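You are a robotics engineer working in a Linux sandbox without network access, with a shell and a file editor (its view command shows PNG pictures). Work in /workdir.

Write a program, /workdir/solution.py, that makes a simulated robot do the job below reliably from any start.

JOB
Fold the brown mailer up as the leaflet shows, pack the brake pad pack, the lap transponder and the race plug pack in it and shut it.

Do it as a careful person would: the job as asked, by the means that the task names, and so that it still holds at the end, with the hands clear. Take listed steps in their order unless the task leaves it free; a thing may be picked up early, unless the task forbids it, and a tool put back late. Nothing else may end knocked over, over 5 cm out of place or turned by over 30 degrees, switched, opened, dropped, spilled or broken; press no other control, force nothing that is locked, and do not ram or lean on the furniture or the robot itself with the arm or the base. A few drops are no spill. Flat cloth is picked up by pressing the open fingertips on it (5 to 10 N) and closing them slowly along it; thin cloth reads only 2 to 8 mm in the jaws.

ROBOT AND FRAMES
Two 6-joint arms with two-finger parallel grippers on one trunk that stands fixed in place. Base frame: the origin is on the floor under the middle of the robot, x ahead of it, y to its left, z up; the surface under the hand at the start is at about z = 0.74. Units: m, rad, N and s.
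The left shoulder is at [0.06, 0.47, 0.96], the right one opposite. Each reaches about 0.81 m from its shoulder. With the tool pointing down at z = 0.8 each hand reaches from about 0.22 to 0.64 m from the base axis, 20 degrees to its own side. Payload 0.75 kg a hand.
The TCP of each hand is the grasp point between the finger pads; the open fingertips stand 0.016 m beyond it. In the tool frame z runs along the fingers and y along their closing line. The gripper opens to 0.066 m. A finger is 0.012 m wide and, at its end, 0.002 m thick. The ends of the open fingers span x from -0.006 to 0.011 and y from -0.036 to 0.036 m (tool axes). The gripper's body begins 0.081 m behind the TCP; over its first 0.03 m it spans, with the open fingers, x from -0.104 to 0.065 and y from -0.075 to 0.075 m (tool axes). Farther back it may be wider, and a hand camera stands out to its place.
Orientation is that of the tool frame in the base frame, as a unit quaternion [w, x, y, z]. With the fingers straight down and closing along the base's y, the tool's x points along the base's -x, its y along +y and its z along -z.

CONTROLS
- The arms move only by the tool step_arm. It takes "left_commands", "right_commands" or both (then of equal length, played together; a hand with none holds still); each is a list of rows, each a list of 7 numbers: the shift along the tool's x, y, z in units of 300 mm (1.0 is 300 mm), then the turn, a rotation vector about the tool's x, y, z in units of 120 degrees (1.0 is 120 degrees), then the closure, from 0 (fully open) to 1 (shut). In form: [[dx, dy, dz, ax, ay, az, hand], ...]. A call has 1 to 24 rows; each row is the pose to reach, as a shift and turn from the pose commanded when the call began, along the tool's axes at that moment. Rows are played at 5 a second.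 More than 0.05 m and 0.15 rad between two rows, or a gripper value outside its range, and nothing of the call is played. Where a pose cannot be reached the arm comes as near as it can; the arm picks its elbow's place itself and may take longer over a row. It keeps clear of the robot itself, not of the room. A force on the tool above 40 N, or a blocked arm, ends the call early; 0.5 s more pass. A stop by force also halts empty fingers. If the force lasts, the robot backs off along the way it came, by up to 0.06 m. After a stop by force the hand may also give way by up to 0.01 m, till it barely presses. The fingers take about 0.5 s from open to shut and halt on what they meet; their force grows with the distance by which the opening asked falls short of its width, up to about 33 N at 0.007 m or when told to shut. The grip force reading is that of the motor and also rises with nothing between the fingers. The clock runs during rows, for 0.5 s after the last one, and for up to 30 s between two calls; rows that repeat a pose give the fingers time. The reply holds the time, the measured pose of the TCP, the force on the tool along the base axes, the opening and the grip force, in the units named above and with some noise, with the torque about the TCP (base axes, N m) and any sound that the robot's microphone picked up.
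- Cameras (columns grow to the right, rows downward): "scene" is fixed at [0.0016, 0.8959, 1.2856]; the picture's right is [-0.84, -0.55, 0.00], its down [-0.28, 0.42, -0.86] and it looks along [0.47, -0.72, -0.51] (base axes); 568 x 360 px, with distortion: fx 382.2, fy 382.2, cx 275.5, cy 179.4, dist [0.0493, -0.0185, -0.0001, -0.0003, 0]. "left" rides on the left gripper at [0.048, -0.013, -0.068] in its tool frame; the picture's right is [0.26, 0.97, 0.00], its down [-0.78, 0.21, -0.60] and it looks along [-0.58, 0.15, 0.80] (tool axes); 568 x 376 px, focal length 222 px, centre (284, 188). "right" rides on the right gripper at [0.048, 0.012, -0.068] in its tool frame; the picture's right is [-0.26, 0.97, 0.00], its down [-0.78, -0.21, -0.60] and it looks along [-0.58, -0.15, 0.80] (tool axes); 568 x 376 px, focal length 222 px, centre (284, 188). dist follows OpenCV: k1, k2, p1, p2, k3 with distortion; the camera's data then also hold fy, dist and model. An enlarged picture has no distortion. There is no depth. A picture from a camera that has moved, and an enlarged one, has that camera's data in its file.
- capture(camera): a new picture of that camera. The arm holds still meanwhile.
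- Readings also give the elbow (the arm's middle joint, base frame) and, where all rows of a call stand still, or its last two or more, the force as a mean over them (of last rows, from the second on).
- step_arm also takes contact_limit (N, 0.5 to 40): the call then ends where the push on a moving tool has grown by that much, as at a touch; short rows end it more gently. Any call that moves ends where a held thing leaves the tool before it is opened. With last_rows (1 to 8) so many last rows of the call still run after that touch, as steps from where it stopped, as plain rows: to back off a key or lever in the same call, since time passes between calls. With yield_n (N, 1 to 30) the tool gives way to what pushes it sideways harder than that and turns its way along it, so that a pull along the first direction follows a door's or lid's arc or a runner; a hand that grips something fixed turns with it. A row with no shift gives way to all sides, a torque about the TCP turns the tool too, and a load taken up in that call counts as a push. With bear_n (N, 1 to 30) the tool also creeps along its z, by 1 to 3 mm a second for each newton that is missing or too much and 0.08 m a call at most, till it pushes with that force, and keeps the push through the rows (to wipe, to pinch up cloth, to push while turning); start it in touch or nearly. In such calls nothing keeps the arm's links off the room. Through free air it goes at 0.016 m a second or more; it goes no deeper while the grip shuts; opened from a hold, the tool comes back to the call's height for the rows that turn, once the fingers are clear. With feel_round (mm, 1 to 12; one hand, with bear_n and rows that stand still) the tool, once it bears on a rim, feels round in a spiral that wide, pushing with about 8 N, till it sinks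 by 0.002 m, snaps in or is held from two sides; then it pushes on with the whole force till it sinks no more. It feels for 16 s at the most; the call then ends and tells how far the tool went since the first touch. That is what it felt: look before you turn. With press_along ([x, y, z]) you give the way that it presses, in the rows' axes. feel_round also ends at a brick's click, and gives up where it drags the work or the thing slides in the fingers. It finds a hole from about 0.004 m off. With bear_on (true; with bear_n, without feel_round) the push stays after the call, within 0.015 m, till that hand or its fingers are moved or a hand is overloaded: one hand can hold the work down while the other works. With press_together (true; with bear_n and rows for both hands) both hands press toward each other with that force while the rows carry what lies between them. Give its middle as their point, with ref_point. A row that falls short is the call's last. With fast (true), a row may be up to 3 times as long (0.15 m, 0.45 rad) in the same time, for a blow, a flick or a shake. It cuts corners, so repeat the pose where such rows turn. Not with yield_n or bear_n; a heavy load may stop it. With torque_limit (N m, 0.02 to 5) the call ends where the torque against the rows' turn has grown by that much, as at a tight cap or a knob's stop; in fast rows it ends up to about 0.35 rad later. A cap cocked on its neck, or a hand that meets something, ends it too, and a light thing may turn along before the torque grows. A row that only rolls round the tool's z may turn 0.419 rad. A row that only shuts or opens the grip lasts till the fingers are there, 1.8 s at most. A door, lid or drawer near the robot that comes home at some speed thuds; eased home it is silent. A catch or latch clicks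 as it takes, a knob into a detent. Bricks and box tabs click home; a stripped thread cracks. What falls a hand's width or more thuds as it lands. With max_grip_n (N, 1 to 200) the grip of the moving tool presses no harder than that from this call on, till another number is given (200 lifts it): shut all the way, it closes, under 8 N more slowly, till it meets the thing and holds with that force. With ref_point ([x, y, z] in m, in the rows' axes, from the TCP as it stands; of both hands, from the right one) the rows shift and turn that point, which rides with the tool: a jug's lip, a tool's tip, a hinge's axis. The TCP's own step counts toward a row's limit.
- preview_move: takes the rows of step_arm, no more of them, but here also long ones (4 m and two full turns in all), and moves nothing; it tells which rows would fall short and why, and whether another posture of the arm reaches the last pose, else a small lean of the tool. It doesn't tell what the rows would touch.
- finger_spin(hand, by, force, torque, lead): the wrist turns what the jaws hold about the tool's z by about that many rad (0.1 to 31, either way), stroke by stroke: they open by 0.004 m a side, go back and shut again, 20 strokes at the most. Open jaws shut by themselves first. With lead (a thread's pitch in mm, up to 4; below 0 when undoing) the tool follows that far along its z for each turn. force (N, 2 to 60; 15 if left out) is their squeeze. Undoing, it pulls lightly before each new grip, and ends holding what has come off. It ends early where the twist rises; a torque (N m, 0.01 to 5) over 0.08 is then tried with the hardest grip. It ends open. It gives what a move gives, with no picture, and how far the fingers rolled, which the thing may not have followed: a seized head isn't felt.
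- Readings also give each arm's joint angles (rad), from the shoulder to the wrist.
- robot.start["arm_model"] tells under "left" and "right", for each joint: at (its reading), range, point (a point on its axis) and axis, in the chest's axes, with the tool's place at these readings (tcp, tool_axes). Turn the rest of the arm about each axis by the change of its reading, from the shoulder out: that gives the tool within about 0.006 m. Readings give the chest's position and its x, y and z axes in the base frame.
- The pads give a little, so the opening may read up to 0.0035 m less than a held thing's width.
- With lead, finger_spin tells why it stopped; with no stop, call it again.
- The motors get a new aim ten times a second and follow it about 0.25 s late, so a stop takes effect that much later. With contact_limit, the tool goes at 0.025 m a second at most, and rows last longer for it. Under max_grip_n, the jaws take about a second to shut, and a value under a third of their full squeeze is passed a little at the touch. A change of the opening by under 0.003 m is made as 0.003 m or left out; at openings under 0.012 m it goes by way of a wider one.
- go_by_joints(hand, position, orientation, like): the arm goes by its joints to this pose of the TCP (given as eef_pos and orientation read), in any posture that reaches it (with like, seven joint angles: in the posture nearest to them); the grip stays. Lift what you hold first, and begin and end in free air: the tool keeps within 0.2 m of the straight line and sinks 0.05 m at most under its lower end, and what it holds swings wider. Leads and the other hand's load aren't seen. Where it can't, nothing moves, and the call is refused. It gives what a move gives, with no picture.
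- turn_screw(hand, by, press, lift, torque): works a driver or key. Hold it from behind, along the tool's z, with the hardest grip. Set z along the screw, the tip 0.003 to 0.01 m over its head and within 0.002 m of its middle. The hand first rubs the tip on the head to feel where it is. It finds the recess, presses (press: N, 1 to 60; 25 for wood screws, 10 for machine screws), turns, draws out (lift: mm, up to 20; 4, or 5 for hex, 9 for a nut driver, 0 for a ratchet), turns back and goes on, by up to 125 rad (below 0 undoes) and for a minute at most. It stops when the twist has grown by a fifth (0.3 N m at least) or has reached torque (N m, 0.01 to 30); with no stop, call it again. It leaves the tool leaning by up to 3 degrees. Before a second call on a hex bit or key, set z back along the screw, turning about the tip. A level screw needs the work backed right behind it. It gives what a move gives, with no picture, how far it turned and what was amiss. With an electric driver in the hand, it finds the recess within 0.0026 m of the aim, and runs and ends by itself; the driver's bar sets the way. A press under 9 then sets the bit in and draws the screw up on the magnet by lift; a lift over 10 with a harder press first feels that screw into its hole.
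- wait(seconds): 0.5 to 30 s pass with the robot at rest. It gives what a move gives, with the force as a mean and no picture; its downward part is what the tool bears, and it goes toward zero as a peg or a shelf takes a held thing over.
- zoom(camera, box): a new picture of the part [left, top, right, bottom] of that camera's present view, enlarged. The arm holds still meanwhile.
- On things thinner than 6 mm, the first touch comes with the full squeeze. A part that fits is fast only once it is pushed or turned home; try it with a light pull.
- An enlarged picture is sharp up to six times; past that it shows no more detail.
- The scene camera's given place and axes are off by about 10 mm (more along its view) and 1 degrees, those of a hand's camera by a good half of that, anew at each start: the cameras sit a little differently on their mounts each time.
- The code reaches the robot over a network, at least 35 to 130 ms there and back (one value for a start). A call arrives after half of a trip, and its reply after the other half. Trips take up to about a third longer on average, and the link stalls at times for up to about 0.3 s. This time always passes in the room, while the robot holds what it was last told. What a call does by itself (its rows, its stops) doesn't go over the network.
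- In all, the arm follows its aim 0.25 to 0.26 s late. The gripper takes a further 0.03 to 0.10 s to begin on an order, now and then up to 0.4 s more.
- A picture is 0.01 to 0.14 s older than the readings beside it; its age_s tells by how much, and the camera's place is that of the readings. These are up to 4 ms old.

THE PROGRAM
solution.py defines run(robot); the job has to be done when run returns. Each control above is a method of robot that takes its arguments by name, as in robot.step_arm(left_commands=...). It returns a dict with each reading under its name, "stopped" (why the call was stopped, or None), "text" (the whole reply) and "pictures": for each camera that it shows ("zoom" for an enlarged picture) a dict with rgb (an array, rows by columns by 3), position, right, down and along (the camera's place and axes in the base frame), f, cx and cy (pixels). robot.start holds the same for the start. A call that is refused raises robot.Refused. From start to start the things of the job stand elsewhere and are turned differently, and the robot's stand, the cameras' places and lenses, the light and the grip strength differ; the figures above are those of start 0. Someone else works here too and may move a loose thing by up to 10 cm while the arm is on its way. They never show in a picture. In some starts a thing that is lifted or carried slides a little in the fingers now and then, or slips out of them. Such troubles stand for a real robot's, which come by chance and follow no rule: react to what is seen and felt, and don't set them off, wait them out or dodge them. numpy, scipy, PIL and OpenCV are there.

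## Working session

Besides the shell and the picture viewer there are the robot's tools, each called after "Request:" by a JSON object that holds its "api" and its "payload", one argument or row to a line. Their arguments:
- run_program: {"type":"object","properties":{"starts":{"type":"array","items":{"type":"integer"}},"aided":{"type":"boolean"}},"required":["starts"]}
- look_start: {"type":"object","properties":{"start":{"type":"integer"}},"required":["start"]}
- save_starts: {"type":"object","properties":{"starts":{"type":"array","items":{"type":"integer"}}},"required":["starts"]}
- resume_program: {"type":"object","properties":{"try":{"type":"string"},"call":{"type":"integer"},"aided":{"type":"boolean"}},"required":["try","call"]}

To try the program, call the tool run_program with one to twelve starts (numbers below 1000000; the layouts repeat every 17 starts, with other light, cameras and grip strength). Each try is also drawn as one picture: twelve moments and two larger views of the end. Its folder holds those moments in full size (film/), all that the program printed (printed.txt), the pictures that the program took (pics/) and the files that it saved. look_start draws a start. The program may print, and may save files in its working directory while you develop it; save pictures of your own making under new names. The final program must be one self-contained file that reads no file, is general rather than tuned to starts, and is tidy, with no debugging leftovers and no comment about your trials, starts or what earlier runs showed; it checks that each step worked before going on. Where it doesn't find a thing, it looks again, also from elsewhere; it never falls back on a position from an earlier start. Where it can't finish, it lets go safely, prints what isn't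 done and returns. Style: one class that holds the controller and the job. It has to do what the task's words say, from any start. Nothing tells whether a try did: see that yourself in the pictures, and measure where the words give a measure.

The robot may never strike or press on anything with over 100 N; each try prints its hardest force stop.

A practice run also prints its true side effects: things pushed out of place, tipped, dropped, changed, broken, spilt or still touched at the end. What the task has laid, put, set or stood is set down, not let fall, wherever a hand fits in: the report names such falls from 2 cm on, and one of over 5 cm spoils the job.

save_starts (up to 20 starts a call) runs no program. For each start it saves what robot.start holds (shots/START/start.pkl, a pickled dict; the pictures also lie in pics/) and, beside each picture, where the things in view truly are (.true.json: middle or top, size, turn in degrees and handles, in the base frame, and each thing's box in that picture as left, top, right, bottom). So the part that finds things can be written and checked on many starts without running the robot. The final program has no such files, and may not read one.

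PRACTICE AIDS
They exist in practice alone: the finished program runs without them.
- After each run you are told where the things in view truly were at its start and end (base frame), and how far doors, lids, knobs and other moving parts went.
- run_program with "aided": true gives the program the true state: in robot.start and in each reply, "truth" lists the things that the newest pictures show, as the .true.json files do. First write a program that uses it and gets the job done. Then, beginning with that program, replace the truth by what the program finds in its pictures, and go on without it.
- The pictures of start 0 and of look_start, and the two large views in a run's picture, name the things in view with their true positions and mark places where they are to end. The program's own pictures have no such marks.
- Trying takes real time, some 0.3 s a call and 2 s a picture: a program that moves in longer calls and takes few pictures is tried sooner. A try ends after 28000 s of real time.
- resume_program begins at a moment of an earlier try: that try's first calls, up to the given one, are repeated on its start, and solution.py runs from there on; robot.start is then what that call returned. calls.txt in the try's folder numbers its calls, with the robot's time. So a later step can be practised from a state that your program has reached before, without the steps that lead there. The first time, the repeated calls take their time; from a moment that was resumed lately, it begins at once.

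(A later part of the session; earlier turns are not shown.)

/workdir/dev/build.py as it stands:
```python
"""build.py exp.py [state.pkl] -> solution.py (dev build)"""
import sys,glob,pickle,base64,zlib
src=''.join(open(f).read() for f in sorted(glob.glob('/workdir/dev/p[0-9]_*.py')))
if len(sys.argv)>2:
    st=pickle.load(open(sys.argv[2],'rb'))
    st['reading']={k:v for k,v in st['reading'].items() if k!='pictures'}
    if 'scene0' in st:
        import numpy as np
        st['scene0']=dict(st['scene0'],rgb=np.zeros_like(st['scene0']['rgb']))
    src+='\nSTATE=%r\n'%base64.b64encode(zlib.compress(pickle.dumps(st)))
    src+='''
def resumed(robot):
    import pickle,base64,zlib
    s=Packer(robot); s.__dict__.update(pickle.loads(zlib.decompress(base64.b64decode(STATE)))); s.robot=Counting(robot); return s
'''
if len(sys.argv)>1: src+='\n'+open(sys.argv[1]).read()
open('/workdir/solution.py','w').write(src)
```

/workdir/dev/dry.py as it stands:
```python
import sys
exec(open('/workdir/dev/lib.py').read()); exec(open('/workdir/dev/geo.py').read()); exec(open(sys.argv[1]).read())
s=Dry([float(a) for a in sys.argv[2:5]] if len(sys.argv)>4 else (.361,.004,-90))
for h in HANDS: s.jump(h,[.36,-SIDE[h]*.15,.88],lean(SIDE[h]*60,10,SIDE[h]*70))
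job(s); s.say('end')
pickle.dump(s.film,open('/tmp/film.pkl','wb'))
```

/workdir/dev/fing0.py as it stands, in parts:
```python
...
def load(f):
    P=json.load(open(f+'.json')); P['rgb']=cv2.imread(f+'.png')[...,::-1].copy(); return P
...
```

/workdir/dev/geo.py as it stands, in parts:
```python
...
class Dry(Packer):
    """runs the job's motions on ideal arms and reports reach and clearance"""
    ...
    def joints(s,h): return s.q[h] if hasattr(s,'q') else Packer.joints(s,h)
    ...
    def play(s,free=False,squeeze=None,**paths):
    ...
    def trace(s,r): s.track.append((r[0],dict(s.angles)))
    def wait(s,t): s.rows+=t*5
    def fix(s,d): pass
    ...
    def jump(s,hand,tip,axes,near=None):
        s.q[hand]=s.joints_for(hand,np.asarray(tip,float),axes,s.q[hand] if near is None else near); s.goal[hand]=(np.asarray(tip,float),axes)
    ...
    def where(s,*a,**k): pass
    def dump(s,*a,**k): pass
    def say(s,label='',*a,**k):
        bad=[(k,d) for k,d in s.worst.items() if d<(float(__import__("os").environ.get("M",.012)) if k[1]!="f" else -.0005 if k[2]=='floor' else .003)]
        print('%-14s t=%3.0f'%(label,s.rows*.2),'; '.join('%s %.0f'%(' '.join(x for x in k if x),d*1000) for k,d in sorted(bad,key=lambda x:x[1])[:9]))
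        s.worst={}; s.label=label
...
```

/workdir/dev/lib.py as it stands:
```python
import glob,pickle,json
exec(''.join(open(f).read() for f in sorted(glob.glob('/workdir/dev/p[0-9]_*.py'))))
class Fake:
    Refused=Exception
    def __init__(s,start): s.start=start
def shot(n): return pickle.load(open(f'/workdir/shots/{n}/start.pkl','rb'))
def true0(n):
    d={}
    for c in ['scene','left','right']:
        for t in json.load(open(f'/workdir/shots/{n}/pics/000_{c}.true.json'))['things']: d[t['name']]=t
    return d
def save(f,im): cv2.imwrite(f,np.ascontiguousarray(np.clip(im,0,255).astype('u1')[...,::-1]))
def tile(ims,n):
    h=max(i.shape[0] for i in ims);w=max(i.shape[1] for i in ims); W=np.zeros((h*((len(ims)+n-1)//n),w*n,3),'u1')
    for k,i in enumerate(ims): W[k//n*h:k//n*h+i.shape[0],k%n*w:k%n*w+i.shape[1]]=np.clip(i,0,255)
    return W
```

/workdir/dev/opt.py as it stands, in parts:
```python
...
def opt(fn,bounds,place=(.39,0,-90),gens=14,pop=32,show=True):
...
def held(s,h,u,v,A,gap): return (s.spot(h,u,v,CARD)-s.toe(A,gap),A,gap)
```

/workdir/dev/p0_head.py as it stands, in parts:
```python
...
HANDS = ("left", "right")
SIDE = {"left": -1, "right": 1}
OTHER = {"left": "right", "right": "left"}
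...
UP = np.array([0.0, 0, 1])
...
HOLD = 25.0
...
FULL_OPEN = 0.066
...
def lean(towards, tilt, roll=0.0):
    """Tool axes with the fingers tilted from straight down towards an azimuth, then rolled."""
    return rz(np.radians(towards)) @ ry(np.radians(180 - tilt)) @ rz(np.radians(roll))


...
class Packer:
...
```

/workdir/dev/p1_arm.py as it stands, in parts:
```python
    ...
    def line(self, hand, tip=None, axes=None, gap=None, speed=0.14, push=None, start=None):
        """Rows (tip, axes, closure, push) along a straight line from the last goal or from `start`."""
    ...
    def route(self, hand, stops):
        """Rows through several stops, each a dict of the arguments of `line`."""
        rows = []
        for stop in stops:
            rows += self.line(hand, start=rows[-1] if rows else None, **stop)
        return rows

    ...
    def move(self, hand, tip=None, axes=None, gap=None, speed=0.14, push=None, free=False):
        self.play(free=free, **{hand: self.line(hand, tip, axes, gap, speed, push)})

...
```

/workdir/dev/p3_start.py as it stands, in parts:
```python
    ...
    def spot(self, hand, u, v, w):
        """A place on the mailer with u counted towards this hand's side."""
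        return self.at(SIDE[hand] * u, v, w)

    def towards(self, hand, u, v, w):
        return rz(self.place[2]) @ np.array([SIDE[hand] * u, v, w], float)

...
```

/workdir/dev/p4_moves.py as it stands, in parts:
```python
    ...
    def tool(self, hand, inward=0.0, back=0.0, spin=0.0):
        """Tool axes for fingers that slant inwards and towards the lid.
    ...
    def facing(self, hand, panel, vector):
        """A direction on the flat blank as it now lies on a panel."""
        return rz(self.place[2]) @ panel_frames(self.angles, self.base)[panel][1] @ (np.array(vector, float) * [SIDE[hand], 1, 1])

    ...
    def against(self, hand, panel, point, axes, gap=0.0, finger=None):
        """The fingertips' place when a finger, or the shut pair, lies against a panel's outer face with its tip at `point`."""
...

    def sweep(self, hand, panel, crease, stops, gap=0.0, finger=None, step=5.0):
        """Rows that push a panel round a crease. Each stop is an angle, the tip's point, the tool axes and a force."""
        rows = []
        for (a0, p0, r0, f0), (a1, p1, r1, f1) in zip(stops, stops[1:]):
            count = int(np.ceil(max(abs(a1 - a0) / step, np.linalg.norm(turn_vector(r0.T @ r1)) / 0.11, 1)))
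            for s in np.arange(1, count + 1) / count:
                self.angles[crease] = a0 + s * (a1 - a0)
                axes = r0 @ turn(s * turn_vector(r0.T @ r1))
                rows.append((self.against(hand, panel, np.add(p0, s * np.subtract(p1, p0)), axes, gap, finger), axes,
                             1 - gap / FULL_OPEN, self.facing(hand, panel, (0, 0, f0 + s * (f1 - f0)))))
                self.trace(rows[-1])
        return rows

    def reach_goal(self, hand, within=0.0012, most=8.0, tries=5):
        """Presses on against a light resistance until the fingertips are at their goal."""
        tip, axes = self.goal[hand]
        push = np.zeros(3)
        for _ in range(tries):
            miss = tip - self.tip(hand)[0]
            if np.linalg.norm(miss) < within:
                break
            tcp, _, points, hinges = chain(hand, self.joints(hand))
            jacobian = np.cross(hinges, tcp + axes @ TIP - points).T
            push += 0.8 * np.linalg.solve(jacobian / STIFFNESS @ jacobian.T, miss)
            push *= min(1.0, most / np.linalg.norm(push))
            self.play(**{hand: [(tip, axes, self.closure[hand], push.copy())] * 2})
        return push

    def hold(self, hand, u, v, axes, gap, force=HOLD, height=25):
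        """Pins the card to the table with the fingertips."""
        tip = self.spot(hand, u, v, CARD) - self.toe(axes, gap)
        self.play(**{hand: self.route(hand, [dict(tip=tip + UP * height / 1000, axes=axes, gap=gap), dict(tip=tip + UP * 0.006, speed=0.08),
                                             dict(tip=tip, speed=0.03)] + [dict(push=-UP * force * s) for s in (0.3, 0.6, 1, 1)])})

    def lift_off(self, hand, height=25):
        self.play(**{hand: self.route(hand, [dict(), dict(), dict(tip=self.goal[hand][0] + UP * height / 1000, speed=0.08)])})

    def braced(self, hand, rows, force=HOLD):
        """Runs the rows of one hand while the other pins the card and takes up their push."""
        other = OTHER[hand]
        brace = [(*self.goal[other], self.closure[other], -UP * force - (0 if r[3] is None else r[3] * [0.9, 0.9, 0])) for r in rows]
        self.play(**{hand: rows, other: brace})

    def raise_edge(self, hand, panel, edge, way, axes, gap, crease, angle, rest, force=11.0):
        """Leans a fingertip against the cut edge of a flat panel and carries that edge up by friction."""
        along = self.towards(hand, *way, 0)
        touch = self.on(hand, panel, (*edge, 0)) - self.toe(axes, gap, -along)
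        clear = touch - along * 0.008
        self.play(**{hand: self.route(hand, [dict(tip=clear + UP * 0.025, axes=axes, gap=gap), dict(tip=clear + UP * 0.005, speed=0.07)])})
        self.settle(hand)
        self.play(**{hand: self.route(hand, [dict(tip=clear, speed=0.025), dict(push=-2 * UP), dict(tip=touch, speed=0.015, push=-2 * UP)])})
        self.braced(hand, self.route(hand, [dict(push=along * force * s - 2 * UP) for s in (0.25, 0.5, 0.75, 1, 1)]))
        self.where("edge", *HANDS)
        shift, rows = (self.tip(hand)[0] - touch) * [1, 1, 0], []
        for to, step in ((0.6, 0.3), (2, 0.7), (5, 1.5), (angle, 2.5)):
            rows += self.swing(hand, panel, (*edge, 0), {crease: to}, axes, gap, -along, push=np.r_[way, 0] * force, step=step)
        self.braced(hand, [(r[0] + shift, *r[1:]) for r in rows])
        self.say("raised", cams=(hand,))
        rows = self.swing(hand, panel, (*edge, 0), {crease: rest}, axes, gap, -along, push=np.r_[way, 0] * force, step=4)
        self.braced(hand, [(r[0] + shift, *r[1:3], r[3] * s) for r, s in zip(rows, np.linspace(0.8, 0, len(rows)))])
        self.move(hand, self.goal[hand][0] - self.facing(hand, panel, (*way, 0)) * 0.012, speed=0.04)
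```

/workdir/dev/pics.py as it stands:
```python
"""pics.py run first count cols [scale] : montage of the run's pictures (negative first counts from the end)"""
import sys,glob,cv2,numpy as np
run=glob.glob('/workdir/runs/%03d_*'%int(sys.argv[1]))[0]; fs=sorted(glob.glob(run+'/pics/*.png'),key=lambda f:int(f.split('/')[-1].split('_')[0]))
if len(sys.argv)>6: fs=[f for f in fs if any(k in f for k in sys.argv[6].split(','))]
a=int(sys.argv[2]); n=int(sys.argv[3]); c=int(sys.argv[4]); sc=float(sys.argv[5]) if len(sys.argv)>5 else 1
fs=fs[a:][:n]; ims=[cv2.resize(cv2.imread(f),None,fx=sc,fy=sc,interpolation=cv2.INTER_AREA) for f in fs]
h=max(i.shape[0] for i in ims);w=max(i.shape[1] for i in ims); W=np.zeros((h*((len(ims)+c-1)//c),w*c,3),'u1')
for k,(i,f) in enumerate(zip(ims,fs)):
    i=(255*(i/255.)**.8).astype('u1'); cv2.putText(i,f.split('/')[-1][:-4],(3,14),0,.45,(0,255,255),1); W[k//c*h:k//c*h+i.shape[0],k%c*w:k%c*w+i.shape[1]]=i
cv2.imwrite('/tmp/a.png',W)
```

```bash
cd /workdir && python3 - <<'E'
s=open('dev/p4_moves.py').read()
a=s.index('    def sweep('); b=s.index('    def reach_goal(')
s=s[:a]+'''    def sweep(self, hand, panel, crease, stops, finger=None, step=5.0):
        """Rows that push a panel round a crease. A stop is an angle, the tip's point, the tool's slants, gap and force."""
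        rows = []
        for first, last in zip(stops, stops[1:]):
            first, last = np.hstack(first).astype(float), np.hstack(last).astype(float)
            count = int(np.ceil(max(abs(last - first)[0] / step, np.linalg.norm((last - first)[3:6]) / 6, 1)))
            for angle, u, v, inward, back, spin, gap, force in np.linspace(first, last, count + 1)[1:]:
                self.angles[crease] = angle
                axes = self.tool(hand, inward, back, spin)
                rows.append((self.against(hand, panel, (u, v), axes, gap, finger), axes, 1 - gap / FULL_OPEN,
                             self.facing(hand, panel, (0, 0, force))))
                self.trace(rows[-1])
        return rows

'''+s[b:]
s=s.replace('''        self.where("edge", *HANDS)\n''','')
open('dev/p4_moves.py','w').write(s)
E
cat > dev/e6.py <<'E'
L,R='left','right'
def front(s):
    A=s.tool(R,0,15,0); H=s.tool(L,35,0,0)
    s.play(left=s.line(L,s.spot(L,15,92,60),H,gap=.03),right=s.line(R,s.spot(R,10,-88,45),A,gap=.066))
    s.hold(L,0,92,H,.03)
    s.base='back'
    s.raise_edge(R,'front',(0,-103.7),(0,1),A,.066,'back',34,10)
    s.say('floor up',cams=(R,))
    B=s.tool(R,0,25,0); f=s.towards(R,0,-1,0); gap=.066; U=22
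    toe=s.toe(B,gap,f)
    s.play(right=s.route(R,[dict(tip=s.spot(R,0,-113.5,25)-s.toe(A,.066,f),speed=.08),dict(tip=s.spot(R,U,-113.5,8)-toe,axes=B,gap=gap),dict(tip=s.spot(R,U,-113,2)-toe,speed=.05),dict(tip=s.spot(R,U,-106.5,1.5)-toe,speed=.04)]))
    s.lift_off(L,35); s.base='floor'; s.angles['front']=9
    s.hold(L,34,17,s.tool(L,41,0,0),.03)
    s.say('held',cams=(R,))
    st=[(9,(U,-104.5),(0,25,0),gap,4),(30,(U,-102),(6,23,0),gap,4),(70,(U,-100),(18,20,0),gap,3)]
    s.braced(R,s.sweep(R,'front','front',st,f,4)); s.wait(3); s.say('70',cams=(R,))
    low=(28,(U,-102),(14,23,0),gap,0)
    s.braced(R,s.sweep(R,'front','front',[st[-1],low],f,7))
    s.lift_off(L,15); s.hold(L,33,39,s.tool(L,33,0,0),.025,height=15)
    s.fix(s.say('reheld',cams=(R,)))
    st=[low,(70,(U,-100),(16,25,2),.06,4),(100,(U,-100),(16,31,12),.04,4.5),(125,(U,-100),(16,35,18),.028,5),(152,(U,-100),(16,38,23),.018,5)]
    rows=s.sweep(R,'front','front',st,f)
    for a,b in ((0,15),(15,20),(20,99)): s.braced(R,rows[a:b]); s.say('seg',cams=(R,))
    s.wait(6)
    s.say('152',cams=(R,))
    s.braced(R,s.sweep(R,'front','front',[(*k[:4],k[4]*x) for k,x in zip(st[:0:-1],(1,.7,.2,0))],f,7))
    s.angles['front']=88
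    s.fix(s.say('front',cams=(R,)))
    s.play(right=s.line(R,s.goal[R][0]+UP*.05))
def back(s):
    s.lift_off(L,80); W=(46,12,0); P=(60,238); H=s.tool(R,28,0,0)
    s.play(left=s.line(L,s.spot(L,90,205,80),s.tool(L,*W),gap=0),right=s.line(R,s.spot(R,20,-8,90),H,gap=.02))
    s.hold(R,0,-10,H,.02,force=8)
    d=s.towards(R,0,-.03,0); s.move(R,s.goal[R][0]+d,speed=.03,push=-8*UP+d*100); s.place[:2]+=d[:2]
    s.play(right=s.route(R,[dict(push=-UP*HOLD*k) for k in (.5,.8,1,1)]))
    s.fix(s.say('hold',cams=(L,)))
    low=s.spot(L,66,238,3)-s.toe(s.tool(L,*W),0)
    s.play(left=s.route(L,[dict(tip=low+s.towards(L,.015,0,.005)),dict(tip=low,speed=.04)]))
    s.say('under',cams=(L,))
    V=(55,0,0); mid=(72,(58,232),V,0,1); low=(33,(58,234),V,0,0)
    s.braced(L,s.sweep(L,'tuck','back',[(7,(64,238),W,0,0),(14,P,W,0,.5),(25,P,W,0,1),(45,(58,234),V,0,1),mid],step=3)); s.wait(4)
    s.say('72',cams=(L,'scene'))
    s.braced(L,s.sweep(L,'tuck','back',[mid,low]))
    s.lift_off(R,75)
    s.move(R,s.spot(R,195,15,60),s.tool(R,32,0,0),gap=.06)
    s.hold(R,198,15,s.tool(R,32,0,0),.06)
    s.fix(s.say('reheld',cams=(L,)))
    st=[low,(76,(58,232),V,0,1),(120,(50,230),(45,-10,0),0,1),(149,(30,224),(15,0,0),0,1)]
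    s.braced(L,s.sweep(L,'tuck','back',st,step=4)); s.wait(6)
    s.say('149',cams=(L,'scene'))
    s.braced(L,s.sweep(L,'tuck','back',st[:0:-1]))
    s.angles['back']=88
    s.fix(s.say('back',cams=(L,'scene')))
def job(s):
    front(s); s.dump('front'); back(s); s.dump('back')
def run(robot):
    s=resumed(robot); job(s)
E
M=.018 python3 dev/dry.py dev/e6.py .39 0 -90;  python3 dev/build.py dev/e6.py runs/015_start5/moved.pkl
```

```text
raised         t= 15 r f front -1; l f back 0; l f lid 2; hands Lrail Rhouse 4; l limit 17; r rail PLATFORM 18
floor up       t= 17 r f front -1; l f back 0; l f lid 2; l limit 17
held           t= 23 r f front -2; r rail PLATFORM 0; l f back 0; l f lid 2; l cam left outer 17; l limit 17
70             t= 30 r f front -1; r rail PLATFORM 9; l rail left front ear 12; l cam left outer 17; hands Lhouse Rf- 17; r q4 18
reheld         t= 35 r f front -0; l f back 1; r rail PLATFORM 15; l rail left front ear 16; l cam left outer 17
seg            t= 38 r f front -0; l f back 1; l rail left front ear 12; r rail PLATFORM 17; r q4 18
seg            t= 40 l f back 1; r q4 17; l cam left front ear 18
seg            t= 42 r f front 0; l f back 1; r q4 17; l cam left front ear 18
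152            t= 48 
front          t= 51 r f front 0; l f back 1; l rail left front ear 12; r q4 17
hold           t= 61 r f front -12; r cam front -10; r cam right front ear -9; l f back 1; r rail front 13; hands Lhouse Rf- 16
under          t= 63 l f tuck -3; l f lid 1; r f front 3; l limit 4; l cam TABLE 13; r rail front 13; l cam left wing 15; r cam right front ear 18
72             t= 72 l f tuck -1; l f lid 0; l limit 2; r f front 3; l cam TABLE 7; r rail lid 10; r rail right wing 13; r rail front 13; r rail back 16
reheld         t= 80 l f tuck -1; r f right inner 1; r f front 3; l limit 10; r rail lid 13; r rail front 13; r rail back 17; r rail right wing 17; r cam right front ear 18
149            t= 93 l f tuck -1; r f right inner 1; l limit 15
back           t= 96 l f tuck -1; r f right inner 1
end            t= 96 
```

Request:
{"api": "resume_program", "payload": {
  "try": "015_start5",
  "call": 30,
  "aided": true
}}

```text
start 5: the program ran to its end; ended at 142 s after 60 calls; force stops 0; side effects: post box right inner is still touched; picture: runs/033_start5/film.png
truly, at the start (base frame, m): brown mailer middle [0.361, 0.004, 0.741], turned -90.0 degrees; brake pad pack middle [0.498, 0.306, 0.748], turned 74.0 degrees; brown mailer inside top [0.365, 0.004, 0.743], turned -90.0 degrees; lap transponder middle [0.56, -0.348, 0.749], turned 84.0 degrees; race plug pack middle [0.412, -0.36, 0.751], turned 53.0 degrees; brown mailer left outer wall middle [0.362, 0.122, 0.741], turned to -0.0 degrees (shut 90.0, open 0.0); brown mailer left front ear middle [0.28, 0.113, 0.741], turned to -0.0 degrees (shut 90.0, open 0.0); brown mailer front wall middle [0.278, 0.005, 0.741], turned to 0.0 degrees (shut 90.0, open 0.0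); brown mailer left wall top middle [0.363, 0.155, 0.741], turned to 0.0 degrees (shut 90.0, open 0.0); brown mailer left back ear middle [0.444, 0.112, 0.741], turned to 0.0 degrees (shut 90.0, open 0.0); brown mailer back wall middle [0.445, 0.003, 0.741], turned to -0.0 degrees (shut 90.0, open 0.0); brown mailer left inner wall middle [0.363, 0.187, 0.741], turned to 0.0 degrees (shut 90.0, open 0.0); brown mailer right outer wall middle [0.361, -0.114, 0.741], turned to -0.0 degrees (shut 90.0, open 0.0); brown mailer right front ear middle [0.279, -0.104, 0.741], turned to -0.0 degrees (shut 90.0, open 0.0); brown mailer left lid wing middle [0.528, 0.101, 0.741], turned to 0.0 degrees (shut 90.0, open 0.0); brown mailer lid middle [0.527, 0.003, 0.741], turned to -0.0 degrees (shut 90.0, open 0.0)
truly, at the end (base frame, m): brown mailer middle [0.368, 0.001, 0.742], turned -92.0 degrees; brake pad pack middle [0.498, 0.306, 0.748], turned 74.0 degrees; brown mailer inside top [0.372, 0.001, 0.743], turned -92.0 degrees; lap transponder middle [0.56, -0.348, 0.749], turned 84.0 degrees; race plug pack middle [0.412, -0.36, 0.751], turned 53.0 degrees; brown mailer right inner wall middle [0.361, -0.182, 0.741], turned to 0.1 degrees (shut 90.0, open 0.0); brown mailer right wall top middle [0.362, -0.149, 0.741], turned to -0.1 degrees (shut 90.0, open 0.0); brown mailer tuck flap middle [0.44, -0.001, 0.93], turned to 0.5 degrees (shut 90.0, open 0.0); brown mailer right outer wall middle [0.363, -0.117, 0.742], turned to 0.0 degrees (shut 90.0, open 0.0); brown mailer left lid wing middle [0.439, 0.097, 0.852], turned to 0.0 degrees (shut 90.0, open 0.0); brown mailer right back ear middle [0.423, -0.109, 0.769], turned to -1.2 degrees (shut 90.0, open 0.0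); brown mailer lid middle [0.436, -0.001, 0.852], turned to 6.8 degrees (shut 90.0, open 0.0); brown mailer right front ear middle [0.302, -0.104, 0.769], turned to -12.8 degrees (shut 90.0, open 0.0); brown mailer right lid wing middle [0.432, -0.1, 0.852], turned to 0.0 degrees (shut 90.0, open 0.0); brown mailer left back ear middle [0.431, 0.108, 0.769], turned to -1.2 degrees (shut 90.0, open 0.0); brown mailer back wall middle [0.427, -0.001, 0.771], turned to 79.5 degrees (shut 90.0, open 0.0)
truly, parts that move: brown mailer left outer wall turns from 90 (shut) to 0 (open) degrees: -0 at the start, -0 to 2.8 on the way, 0 at the end; brown mailer left front ear turns from 90 (shut) to 0 (open) degrees: -0 at the start, -27.9 to -0 on the way, -12.8 at the end; brown mailer front wall turns from 90 (shut) to 0 (open) degrees: 0 at the start, 0 to 146.7 on the way, 85 at the end; brown mailer left wall top turns from 90 (shut) to 0 (open) degrees: 0 at the start, 0 to 0 on the way, -0 at the end; brown mailer left back ear turns from 90 (shut) to 0 (open) degrees: 0 at the start, -1.2 to 0.2 on the way, -1.2 at the end; brown mailer back wall turns from 90 (shut) to 0 (open) degrees: -0 at the start, -0 to 83.6 on the way, 79.5 at the end; brown mailer left inner wall turns from 90 (shut) to 0 (open) degrees: 0 at the start, 0 to 0 on the way, -0 at the end; brown mailer right outer wall turns from 90 (shut) to 0 (open) degrees: -0 at the start, -0 to 2.9 on the way, 0 at the end
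[raised t=52] BW=30.1 FW=6.0 LOW=2.8 ROW=2.9 | M [ 2.  4. 29.] -0.7 t30 | l [ 6.7 91.8  4.6]/[ 2.6 -0.2 -1. ] r [ -1.4 -47.3  92. ]/[-0.4 -2.3 -5. ]
[floor up t=55] BW=9.5 FW=1.4 LOW=2.1 ROW=2.1 | M [ 2. -2. 10.] -0.7 t10 | l [ 6.5 91.9  4.6]/[ 2.4 -0.1 -1.1] r [ -1.5 -81.   36.5]/[-0.5 -0.1 -1.5]
[held t=61] BW=9.1 FW=10.4 LOW=0.8 ROW=0.7 | M [ 1. -4.  1.] -0.7 t0 | l [-27.5  19.8   5.7]/[ 2.7  2.8 -0.4] r [ 20.8 -77.5  14.3]/[-1.2 -0.9 -1.1]
[70 t=69] BW=9.1 FW=66.2 LOW=0.8 ROW=0.7 | M [ 1. -4.  1.] -0.7 t0 | l [-27.4  19.8   5.7]/[ 2.8  2.8 -0.4] r [ 18.2 -44.3  53.9]/[-3.8 -4.2 -1.4]
[reheld t=74] BW=7.2 FW=35.1 | M [ 1. -4.  1.] -0.7 t0 | l [-27.4  41.    4.9]/[ 1.4  2.  -0.6] r [ 21.8 -69.7  29.4]/[-0.2  0.4  0.3]
[seg t=78] BW=6.7 FW=97.0 | M [1. 1. 1.] -0.7 t0 | l [-27.8  46.3   4.8]/[ 1.5  2.1 -0.7] r [ 25.  -27.6  58.1]/[-1.   2.6  2.2]
[seg t=80] BW=6.7 FW=124.0 | M [1. 1. 1.] -0.7 t0 | l [-27.8  46.2   4.8]/[ 1.5  2.  -0.8] r [ 28.2 -14.9  45.1]/[ 2.   2.9 -1.7]
[seg t=82] BW=6.3 FW=144.4 LFE=-19.5 RFE=-19.5 | M [1. 1. 1.] 0.3 t0 | l [-27.9  46.5   4.6]/[ 1.4  2.4 -0.9] r [27.4 -6.5 33.7]/[2.  1.4 3.8]
[152 t=89] BW=6.3 FW=146.7 LFE=-27.9 RFE=-27.9 | M [1. 1. 1.] 0.3 t0 | l [-27.9  46.5   4.6]/[ 1.4  2.4 -0.9] r [27.9 -5.1 32.1]/[2.5 2.7 2.3]
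[front t=92] BW=6.1 FW=86.1 LFE=-12.8 RFE=-12.8 | M [1. 1. 1.] 0.3 t0 | l [-27.8  46.4   4.7]/[ 1.5  2.3 -0.8] r [ 24.  -43.3  54.9]/[ 1.   0.6 -1.5]
DUMP front t 93.2 calls 35
[hold t=103] BW=7.0 FW=85.7 LFE=-12.8 RFE=-12.8 | M [1. 7. 1.] -0.7 t0 | l [-90.5 236.5  82.4]/[-0.5  1.5  2.4] r [-2.1 -9.1  4.8]/[ 2.3  0.9 -0.4]
[under t=105] BW=6.7 FW=85.7 LFE=-12.8 lid=-0.7 RFE=-12.8 | M [2. 2. 1.] -1.7 t0 | l [-66.6 244.1   8.9]/[-4.   4.9  2. ] r [ -1.8 -14.8   4.9]/[ 3.   1.2 -0.2]
[72 t=115] BW=58.2 FW=85.7 LFE=-12.8 lid=10.5 RFE=-12.8 | M [3. 2. 1.] -2.7 t0 | l [-66.5 140.7 158.6]/[-8.5  8.7 -4.5] r [ -1.4 -14.4   4.9]/[ 3.3  1.6 -0.2]
[reheld t=124] BW=27.3 RFE=-12.8 | M [3. 4. 2.] -3.7 t0 | l [-57.8 224.7  74.2]/[0.2 1.9 2.5] r [193.9  16.5   5. ]/[ 0.1  1.5 -0.4]
[149 t=138] FW=85.0 LFE=-12.8 lid=17.6 RBE=-4.6 RFE=-12.8 | M [0. 1. 2.] -0.7 t0 | l [-29.5 -87.9  90.6]/[ 0.5  2.5 -0.2] r [191.   23.8   4.9]/[ 0.2  1.7 -0.6]
[back t=142] BW=79.5 LBE=-1.2 lid=6.8 RBE=-1.2 RFE=-12.8 | M [0. 1. 2.] -0.7 t0 | r [191.   23.8   4.9]/[ 0.2  1.7 -0.6]
DUMP back t 141.5 calls 60
```

```bash
cd /workdir && python3 dev/pics.py 33 -8 8 3 0.7
```

```text
(no output)
```

View /tmp/a.png

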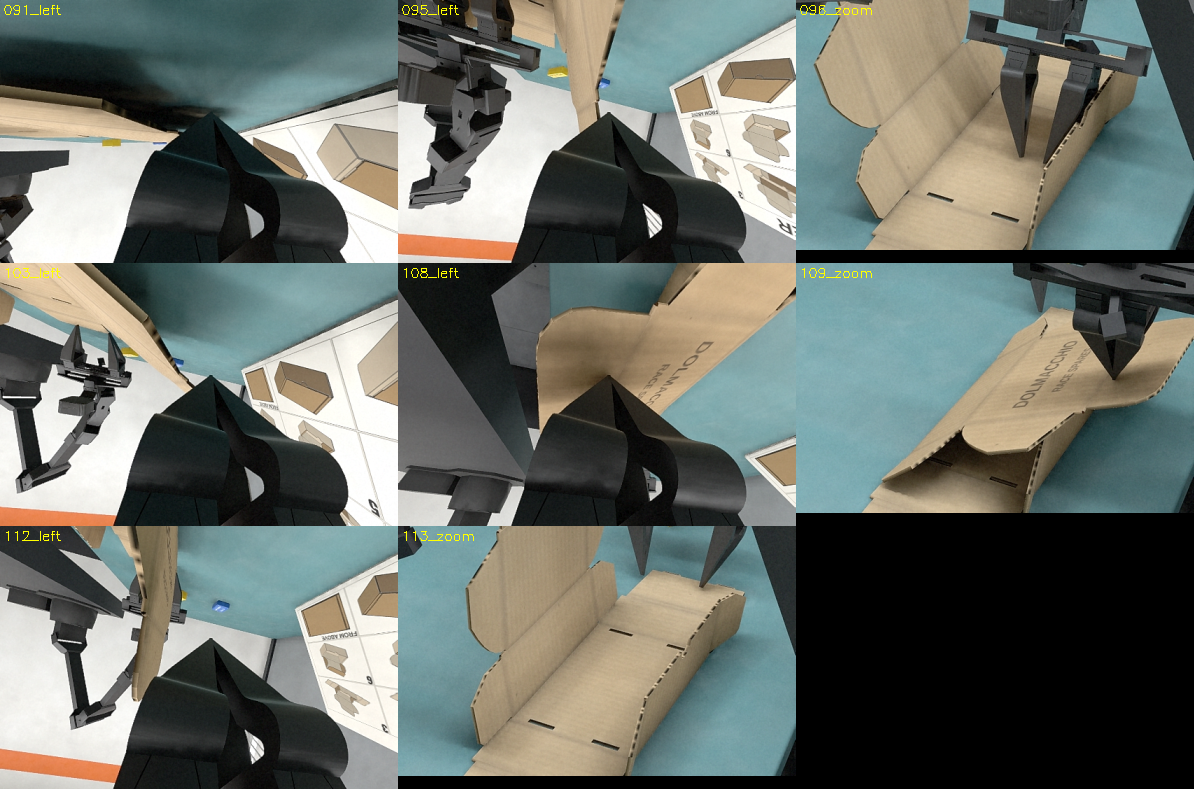

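```bash
cd /workdir && cat > /tmp/o1.py <<'E'
exec(open('/workdir/dev/opt.py').read())
def ear(s,P,which):
    fr=[]; sg=1 if which=='back' else -1; name='right %s ear'%which
    s.angles.update(front=86,back=82,lid=6); s.angles['right front ear']=-13
    if which=='front': s.angles['right back ear']=88
    for a in (-22,20,55,85,120,152):
        s.angles[name]=a; f=lambda *k:np.interp(a,(-13,70,152),k)
        A=s.tool(R,f(P.i0,P.i1,P.i2),f(P.b0,P.b1,P.b2),f(P.s0,P.s1,P.s2))
        fr.append((dict(s.angles),{L:held(s,L,P.hu,0,s.tool(L,P.hi,0,0),.06),R:(s.against(R,name,(85+P.r,sg*(54+P.h)),A),A,0)},{('l','left outer'),('r',name)}))
    return fr,((P.hu-100)/10)**2+(np.abs(np.diff([[P.i0,P.i1,P.i2],[P.b0,P.b1,P.b2],[P.s0,P.s1,P.s2]]))**2).sum()/300+((P.r-37)/2)**2+((P.h-26)/3)**2
def back_ear(s,P): return ear(s,P,'back')
def front_ear(s,P): return ear(s,P,'front')
B=lambda i,b,sp:{**{'i%d'%k:(i,0,62) for k in range(3)},**{'b%d'%k:(b,-10,45) for k in range(3)},**{'s%d'%k:(sp,-90,90) for k in range(3)},'r':(36,28,42),'h':(26,16,34),'hu':(120,100,140),'hi':(35,25,42)}
pl=(.368,0,-90)
opt(back_ear,B(50,15,0),pl,gens=22)
opt(front_ear,B(15,10,0),pl,gens=14)
E
time python3 /tmp/o1.py
```

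```text
back_ear cost 31 extra 17 i0=52 i1=55 i2=48 b0=8 b1=5 b2=38 s0=16 s1=19 s2=54 r=37 h=33 hu=119 hi=31
    short: l f left front ear -3; r rail right front ear -2; r house right wing -1; l rail left wing -1; r f right back ear -1; l f left back ear 0; r rail right wing 1
front_ear cost 6 extra 6 i0=2 i1=7 i2=10 b0=-5 b1=3 b2=9 s0=-84 s1=-90 s2=-90 r=37 h=27 hu=123 hi=42
    short: l f left front ear -1; r f right front ear 1
real	1m39.696s
user	3m7.894s
sys	0m0.233s
```

```bash
cd /workdir && cat >> dev/p4_moves.py <<'E'

    def park(self, *hands, gap=0.0):
        """Takes hands to their places beside the mailer, from where their cameras overlook it."""
        self.play(free=True, **{h: self.line(h, self.spot(h, 200, -40, 170), self.tool(h, 15, 10, 0), gap) for h in hands})
E
cat > dev/e10.py <<'E'
L,R='left','right'
def ears(s,h):
    o=OTHER[h]; word=h+' '; H=s.tool(o,36,0,0)
    s.move(o,s.spot(o,150,0,70),H,.05); s.hold(o,122,0,H,.05)
    s.fix(s.say('held',cams=(h,)))
    for name,v,T in ((word+'back ear',87,((52,8,16),(55,5,19),(48,38,54))),(word+'front ear',-81,((2,-5,-84),(7,3,-90),(10,9,-90)))):
        P=(122,v); a=s.angles[name]
        st=[(a-14,P,T[0],0,0),(a+10,P,T[0],0,1.5),(70,P,T[1],0,1.7),(150,P,T[2],0,1.7)]
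        s.angles[name]=a-14; A=s.tool(h,*T[0]); first=s.against(h,name,P,A); s.angles[name]=a
        out=first+s.towards(h,.035,0,.01 if v>0 else .04)
        s.play(**{h:s.route(h,[dict(tip=out+s.towards(h,.02,0,.05),axes=A,gap=0),dict(tip=out),dict(tip=first,speed=.06)])})
        s.braced(h,s.sweep(h,name,name,st,step=6)); s.wait(6); s.say(name+' over',cams=(h,'scene'))
        s.braced(h,s.sweep(h,name,name,[st[-1],(70,P,T[1],0,0)],step=8)); s.angles[name]=88
        s.move(h,s.goal[h][0]+s.towards(h,.05,-.01,.04)); s.park(h)
        s.fix(s.say(name,cams=(h,'scene')))
    s.lift_off(o,60); s.park(o)
def job(s):
    s.lift_off(R,40); s.move(L,s.goal[L][0]+s.towards(L,.12,0,0)); s.park(L,R)
    s.fix(s.say('parked',cams=(L,R)))
    ears(s,R); ears(s,L); s.say('ears',cams=(L,R)); s.dump('ears')
def run(robot):
    s=resumed(robot); job(s)
E
cat > dev/dry.py <<'E'
"""dry.py exp.py x y yaw | dry.py exp.py state.pkl"""
import sys
exec(open('/workdir/dev/lib.py').read()); exec(open('/workdir/dev/geo.py').read()); exec(open(sys.argv[1]).read())
s=Dry([float(a) for a in sys.argv[2:5]] if len(sys.argv)>4 else (.361,.004,-90))
for h in HANDS: s.jump(h,[.36,-SIDE[h]*.15,.88],lean(SIDE[h]*60,10,SIDE[h]*70))
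if len(sys.argv)==3:
    st=pickle.load(open(sys.argv[2],'rb')); p=Packer(s.robot); p.__dict__.update(st)
    s.place,s.angles,s.closure,s.goal,s.base=p.place,p.angles,p.closure,p.goal,p.base
    for h in HANDS: s.jump(h,*p.goal[h],near=p.joints(h))
job(s); s.say('end')
pickle.dump(s.film,open('/tmp/film.pkl','wb'))
E
python3 dev/dry.py dev/e10.py runs/033_start5/back.pkl
```

```text
parked         t=  5 r f right inner 1
held           t=  9 l f left outer 0
right back ear over t= 24 r f right back ear -3; l f left outer 0
right back ear t= 30 r f right back ear -0; l f left outer 0
right front ear over t= 47 r f right front ear -1; l f left outer 0
right front ear t= 54 r f right front ear -1; l f left outer 0
held           t= 62 l f left outer 0; r f right outer 1
left back ear over t= 77 l f left back ear -3; r f right outer 1
left back ear  t= 83 l f left back ear -0; r f right outer 1
left front ear over t=100 l f left front ear -1; r f right outer 1
left front ear t=107 l f left front ear -1; r f right outer 1
ears           t=110 r f right outer 1
end            t=110 
```

```bash
cd /workdir && python3 dev/build.py dev/e10.py runs/033_start5/back.pkl
```

```text
(no output)
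```

Request:
{"api": "resume_program", "payload": {
  "try": "033_start5",
  "call": 90,
  "aided": true
}}

```text
start 5: the program ran to its end; ended at 262 s after 61 calls; force stops 0; side effects: none; picture: runs/034_start5/film.png
truly, at the start (base frame, m): brown mailer middle [0.361, 0.004, 0.741], turned -90.0 degrees; brake pad pack middle [0.498, 0.306, 0.748], turned 74.0 degrees; brown mailer inside top [0.365, 0.004, 0.743], turned -90.0 degrees; lap transponder middle [0.56, -0.348, 0.749], turned 84.0 degrees; race plug pack middle [0.412, -0.36, 0.751], turned 53.0 degrees; brown mailer left outer wall middle [0.362, 0.122, 0.741], turned to -0.0 degrees (shut 90.0, open 0.0); brown mailer left front ear middle [0.28, 0.113, 0.741], turned to -0.0 degrees (shut 90.0, open 0.0); brown mailer front wall middle [0.278, 0.005, 0.741], turned to 0.0 degrees (shut 90.0, open 0.0); brown mailer left wall top middle [0.363, 0.155, 0.741], turned to 0.0 degrees (shut 90.0, open 0.0); brown mailer left back ear middle [0.444, 0.112, 0.741], turned to 0.0 degrees (shut 90.0, open 0.0); brown mailer back wall middle [0.445, 0.003, 0.741], turned to -0.0 degrees (shut 90.0, open 0.0); brown mailer left inner wall middle [0.363, 0.187, 0.741], turned to 0.0 degrees (shut 90.0, open 0.0); brown mailer right outer wall middle [0.361, -0.114, 0.741], turned to -0.0 degrees (shut 90.0, open 0.0); brown mailer right front ear middle [0.279, -0.104, 0.741], turned to -0.0 degrees (shut 90.0, open 0.0); brown mailer left lid wing middle [0.528, 0.101, 0.741], turned to 0.0 degrees (shut 90.0, open 0.0); brown mailer lid middle [0.527, 0.003, 0.741], turned to -0.0 degrees (shut 90.0, open 0.0)
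truly, at the end (base frame, m): brown mailer middle [0.401, -0.002, 0.741], turned -87.0 degrees; brake pad pack middle [0.498, 0.306, 0.748], turned 74.0 degrees; brown mailer inside top [0.405, -0.002, 0.743], turned -87.0 degrees; race plug pack middle [0.412, -0.36, 0.751], turned 53.0 degrees; brown mailer right front ear middle [0.35, -0.113, 0.77], turned to 10.3 degrees (shut 90.0, open 0.0); brown mailer left front ear middle [0.356, 0.093, 0.774], turned to 59.0 degrees (shut 90.0, open 0.0); brown mailer right inner wall middle [0.409, -0.185, 0.743], turned to 1.2 degrees (shut 90.0, open 0.0); brown mailer right lid wing middle [0.504, -0.096, 0.844], turned to 0.0 degrees (shut 90.0, open 0.0); brown mailer left inner wall middle [0.392, 0.181, 0.742], turned to 0.5 degrees (shut 90.0, open 0.0); brown mailer right wall top middle [0.408, -0.153, 0.742], turned to 1.2 degrees (shut 90.0, open 0.0); brown mailer left wall top middle [0.394, 0.149, 0.742], turned to 0.7 degrees (shut 90.0, open 0.0); brown mailer right outer wall middle [0.406, -0.12, 0.741], turned to -0.0 degrees (shut 90.0, open 0.0); brown mailer right back ear middle [0.451, -0.089, 0.777], turned to 79.3 degrees (shut 90.0, open 0.0); brown mailer left lid wing middle [0.494, 0.101, 0.844], turned to 0.0 degrees (shut 90.0, open 0.0); brown mailer left outer wall middle [0.395, 0.116, 0.742], turned to 0.0 degrees (shut 90.0, open 0.0); brown mailer left back ear middle [0.442, 0.088, 0.777], turned to 83.6 degrees (shut 90.0, open 0.0)
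truly, parts that move: brown mailer left outer wall turns from 90 (shut) to 0 (open) degrees: -0 at the start, -2.3 to 2.8 on the way, 0 at the end; brown mailer left front ear turns from 90 (shut) to 0 (open) degrees: -0 at the start, -27.9 to 90.5 on the way, 59 at the end; brown mailer front wall turns from 90 (shut) to 0 (open) degrees: 0 at the start, 0 to 146.7 on the way, 76.7 at the end; brown mailer left wall top turns from 90 (shut) to 0 (open) degrees: 0 at the start, 0 to 0.7 on the way, 0.7 at the end; brown mailer left back ear turns from 90 (shut) to 0 (open) degrees: 0 at the start, -1.2 to 142.5 on the way, 83.6 at the end; brown mailer back wall turns from 90 (shut) to 0 (open) degrees: -0 at the start, -0 to 83.6 on the way, 63.6 at the end; brown mailer left inner wall turns from 90 (shut) to 0 (open) degrees: 0 at the start, 0 to 0.5 on the way, 0.5 at the end; brown mailer right outer wall turns from 90 (shut) to 0 (open) degrees: -0 at the start, -8.6 to 3.9 on the way, -0 at the end
[parked t=147] LFE=-12.8 RBE=-1.2 RFE=-12.8 | M [0. 1. 1.] -0.7 t0 | 
[held t=151] BW=79.4 FW=85.0 LBE=-1.2 LFE=-12.8 lid=6.8 RFE=-12.8 | M [0. 1. 2.] -0.7 t0 | l [-117.5    2.2    5.5]/[ 0.4  2.2 -0.2]
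[right back ear over t=168] BW=66.1 LBE=-1.2 LFE=-12.8 RBE=135.5 RFE=-12.8 | M [0. 1. 2.] -0.7 t0 | l [-117.3    2.2    5.5]/[ 0.6  2.2 -0.3] r [56.3 40.6 38.2]/[1.2 2.4 0.4]
[right back ear t=174] BW=66.1 FW=85.0 LBE=-1.2 LFE=-12.8 lid=6.6 RFE=-12.8 | M [0. 1. 2.] -0.7 t0 | l [-117.3    2.3    5.5]/[ 0.6  2.3 -0.3]
[right front ear over t=193] FW=91.6 LBE=-1.2 LFE=-13.0 RBE=79.3 RFE=15.4 RWT=1.3 | M [-4. 21.  2.] 6.3 t0 | l [-121.6    8.2    5.5]/[-3.7  8.2 -0.2] r [ 55.1 -29.8  31.7]/[-6.3 -6.4  0.6]
[right front ear t=201] BW=66.1 FW=86.2 LBE=-1.2 LFE=-13.0 lid=6.5 RFE=15.4 RIW=1.2 | M [-4. 21.  2.] 6.3 t0 | l [-121.6    8.2    5.6]/[-3.7  8.2 -0.1]
[held t=209] BW=66.2 FW=83.9 LFE=-13.0 lid=6.5 RBE=79.3 RFE=12.1 RIW=1.2 RWT=1.3 | M [2. 1. 1.] -0.7 t0 | r [116.4  -0.4   5.7]/[-1.6 -0.4  0. ]
[left back ear over t=226] BW=63.5 LBE=142.5 lid=6.4 RBE=79.3 RFE=12.1 RIW=1.2 RWT=1.3 | M [-0.  1.  1.] -0.7 t0 | l [-55.2  49.2  39.8]/[-0.5  1.4 -0.3] r [115.2  -0.1   5.7]/[-1.8 -0.2 -0. ]
[left back ear t=232] BW=63.5 FW=83.8 LFE=-13.0 lid=6.4 RBE=79.3 RFE=12.1 RIW=1.2 RWT=1.3 | M [-0.  1.  2.] -0.7 t0 | r [115.    0.    5.8]/[-1.9 -0.1  0. ]
[left front ear over t=251] FW=92.5 LBE=83.6 LFE=90.5 LWT=0.7 RBE=79.3 RFE=4.8 RIW=1.2 RWT=1.3 | M [13. 14.  1.] -2.7 t0 | l [-84.6  -3.1  28.7]/[-23.5  21.5  -3. ] r [128.4   9.8   5.7]/[10.5  9.8 -0.1]
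[left front ear t=258] BW=63.5 FW=76.7 LFE=59.0 lid=6.4 RBE=79.3 RFE=10.3 RIW=1.2 RWT=1.3 | M [13. 15.  2.] -2.7 t0 | r [127.9   9.8   5.9]/[9.9 9.8 0.1]
[ears t=262] LFE=59.0 LWT=0.7 RBE=79.3 RFE=10.3 RIW=1.2 RWT=1.2 | M [-4. -1.  1.] -0.7 t0 | 
DUMP ears t 262.1 calls 61
```

```bash
cd /workdir && python3 dev/pics.py 34 -22 18 4 0.6 && sed -n 100,116p runs/034_start5/calls.txt
```

```text
100 158.2 s step_arm
101 161.5 s step_arm
102 168.1 s wait
103 168.2 s capture
104 168.3 s zoom
105 170.9 s step_arm
106 172.1 s step_arm
107 174.3 s step_arm
108 174.4 s capture
109 174.5 s zoom
110 179.3 s step_arm
111 183.2 s step_arm
112 186.8 s step_arm
113 193.4 s wait
114 193.5 s capture
115 193.5 s zoom
116 196.2 s step_arm
```

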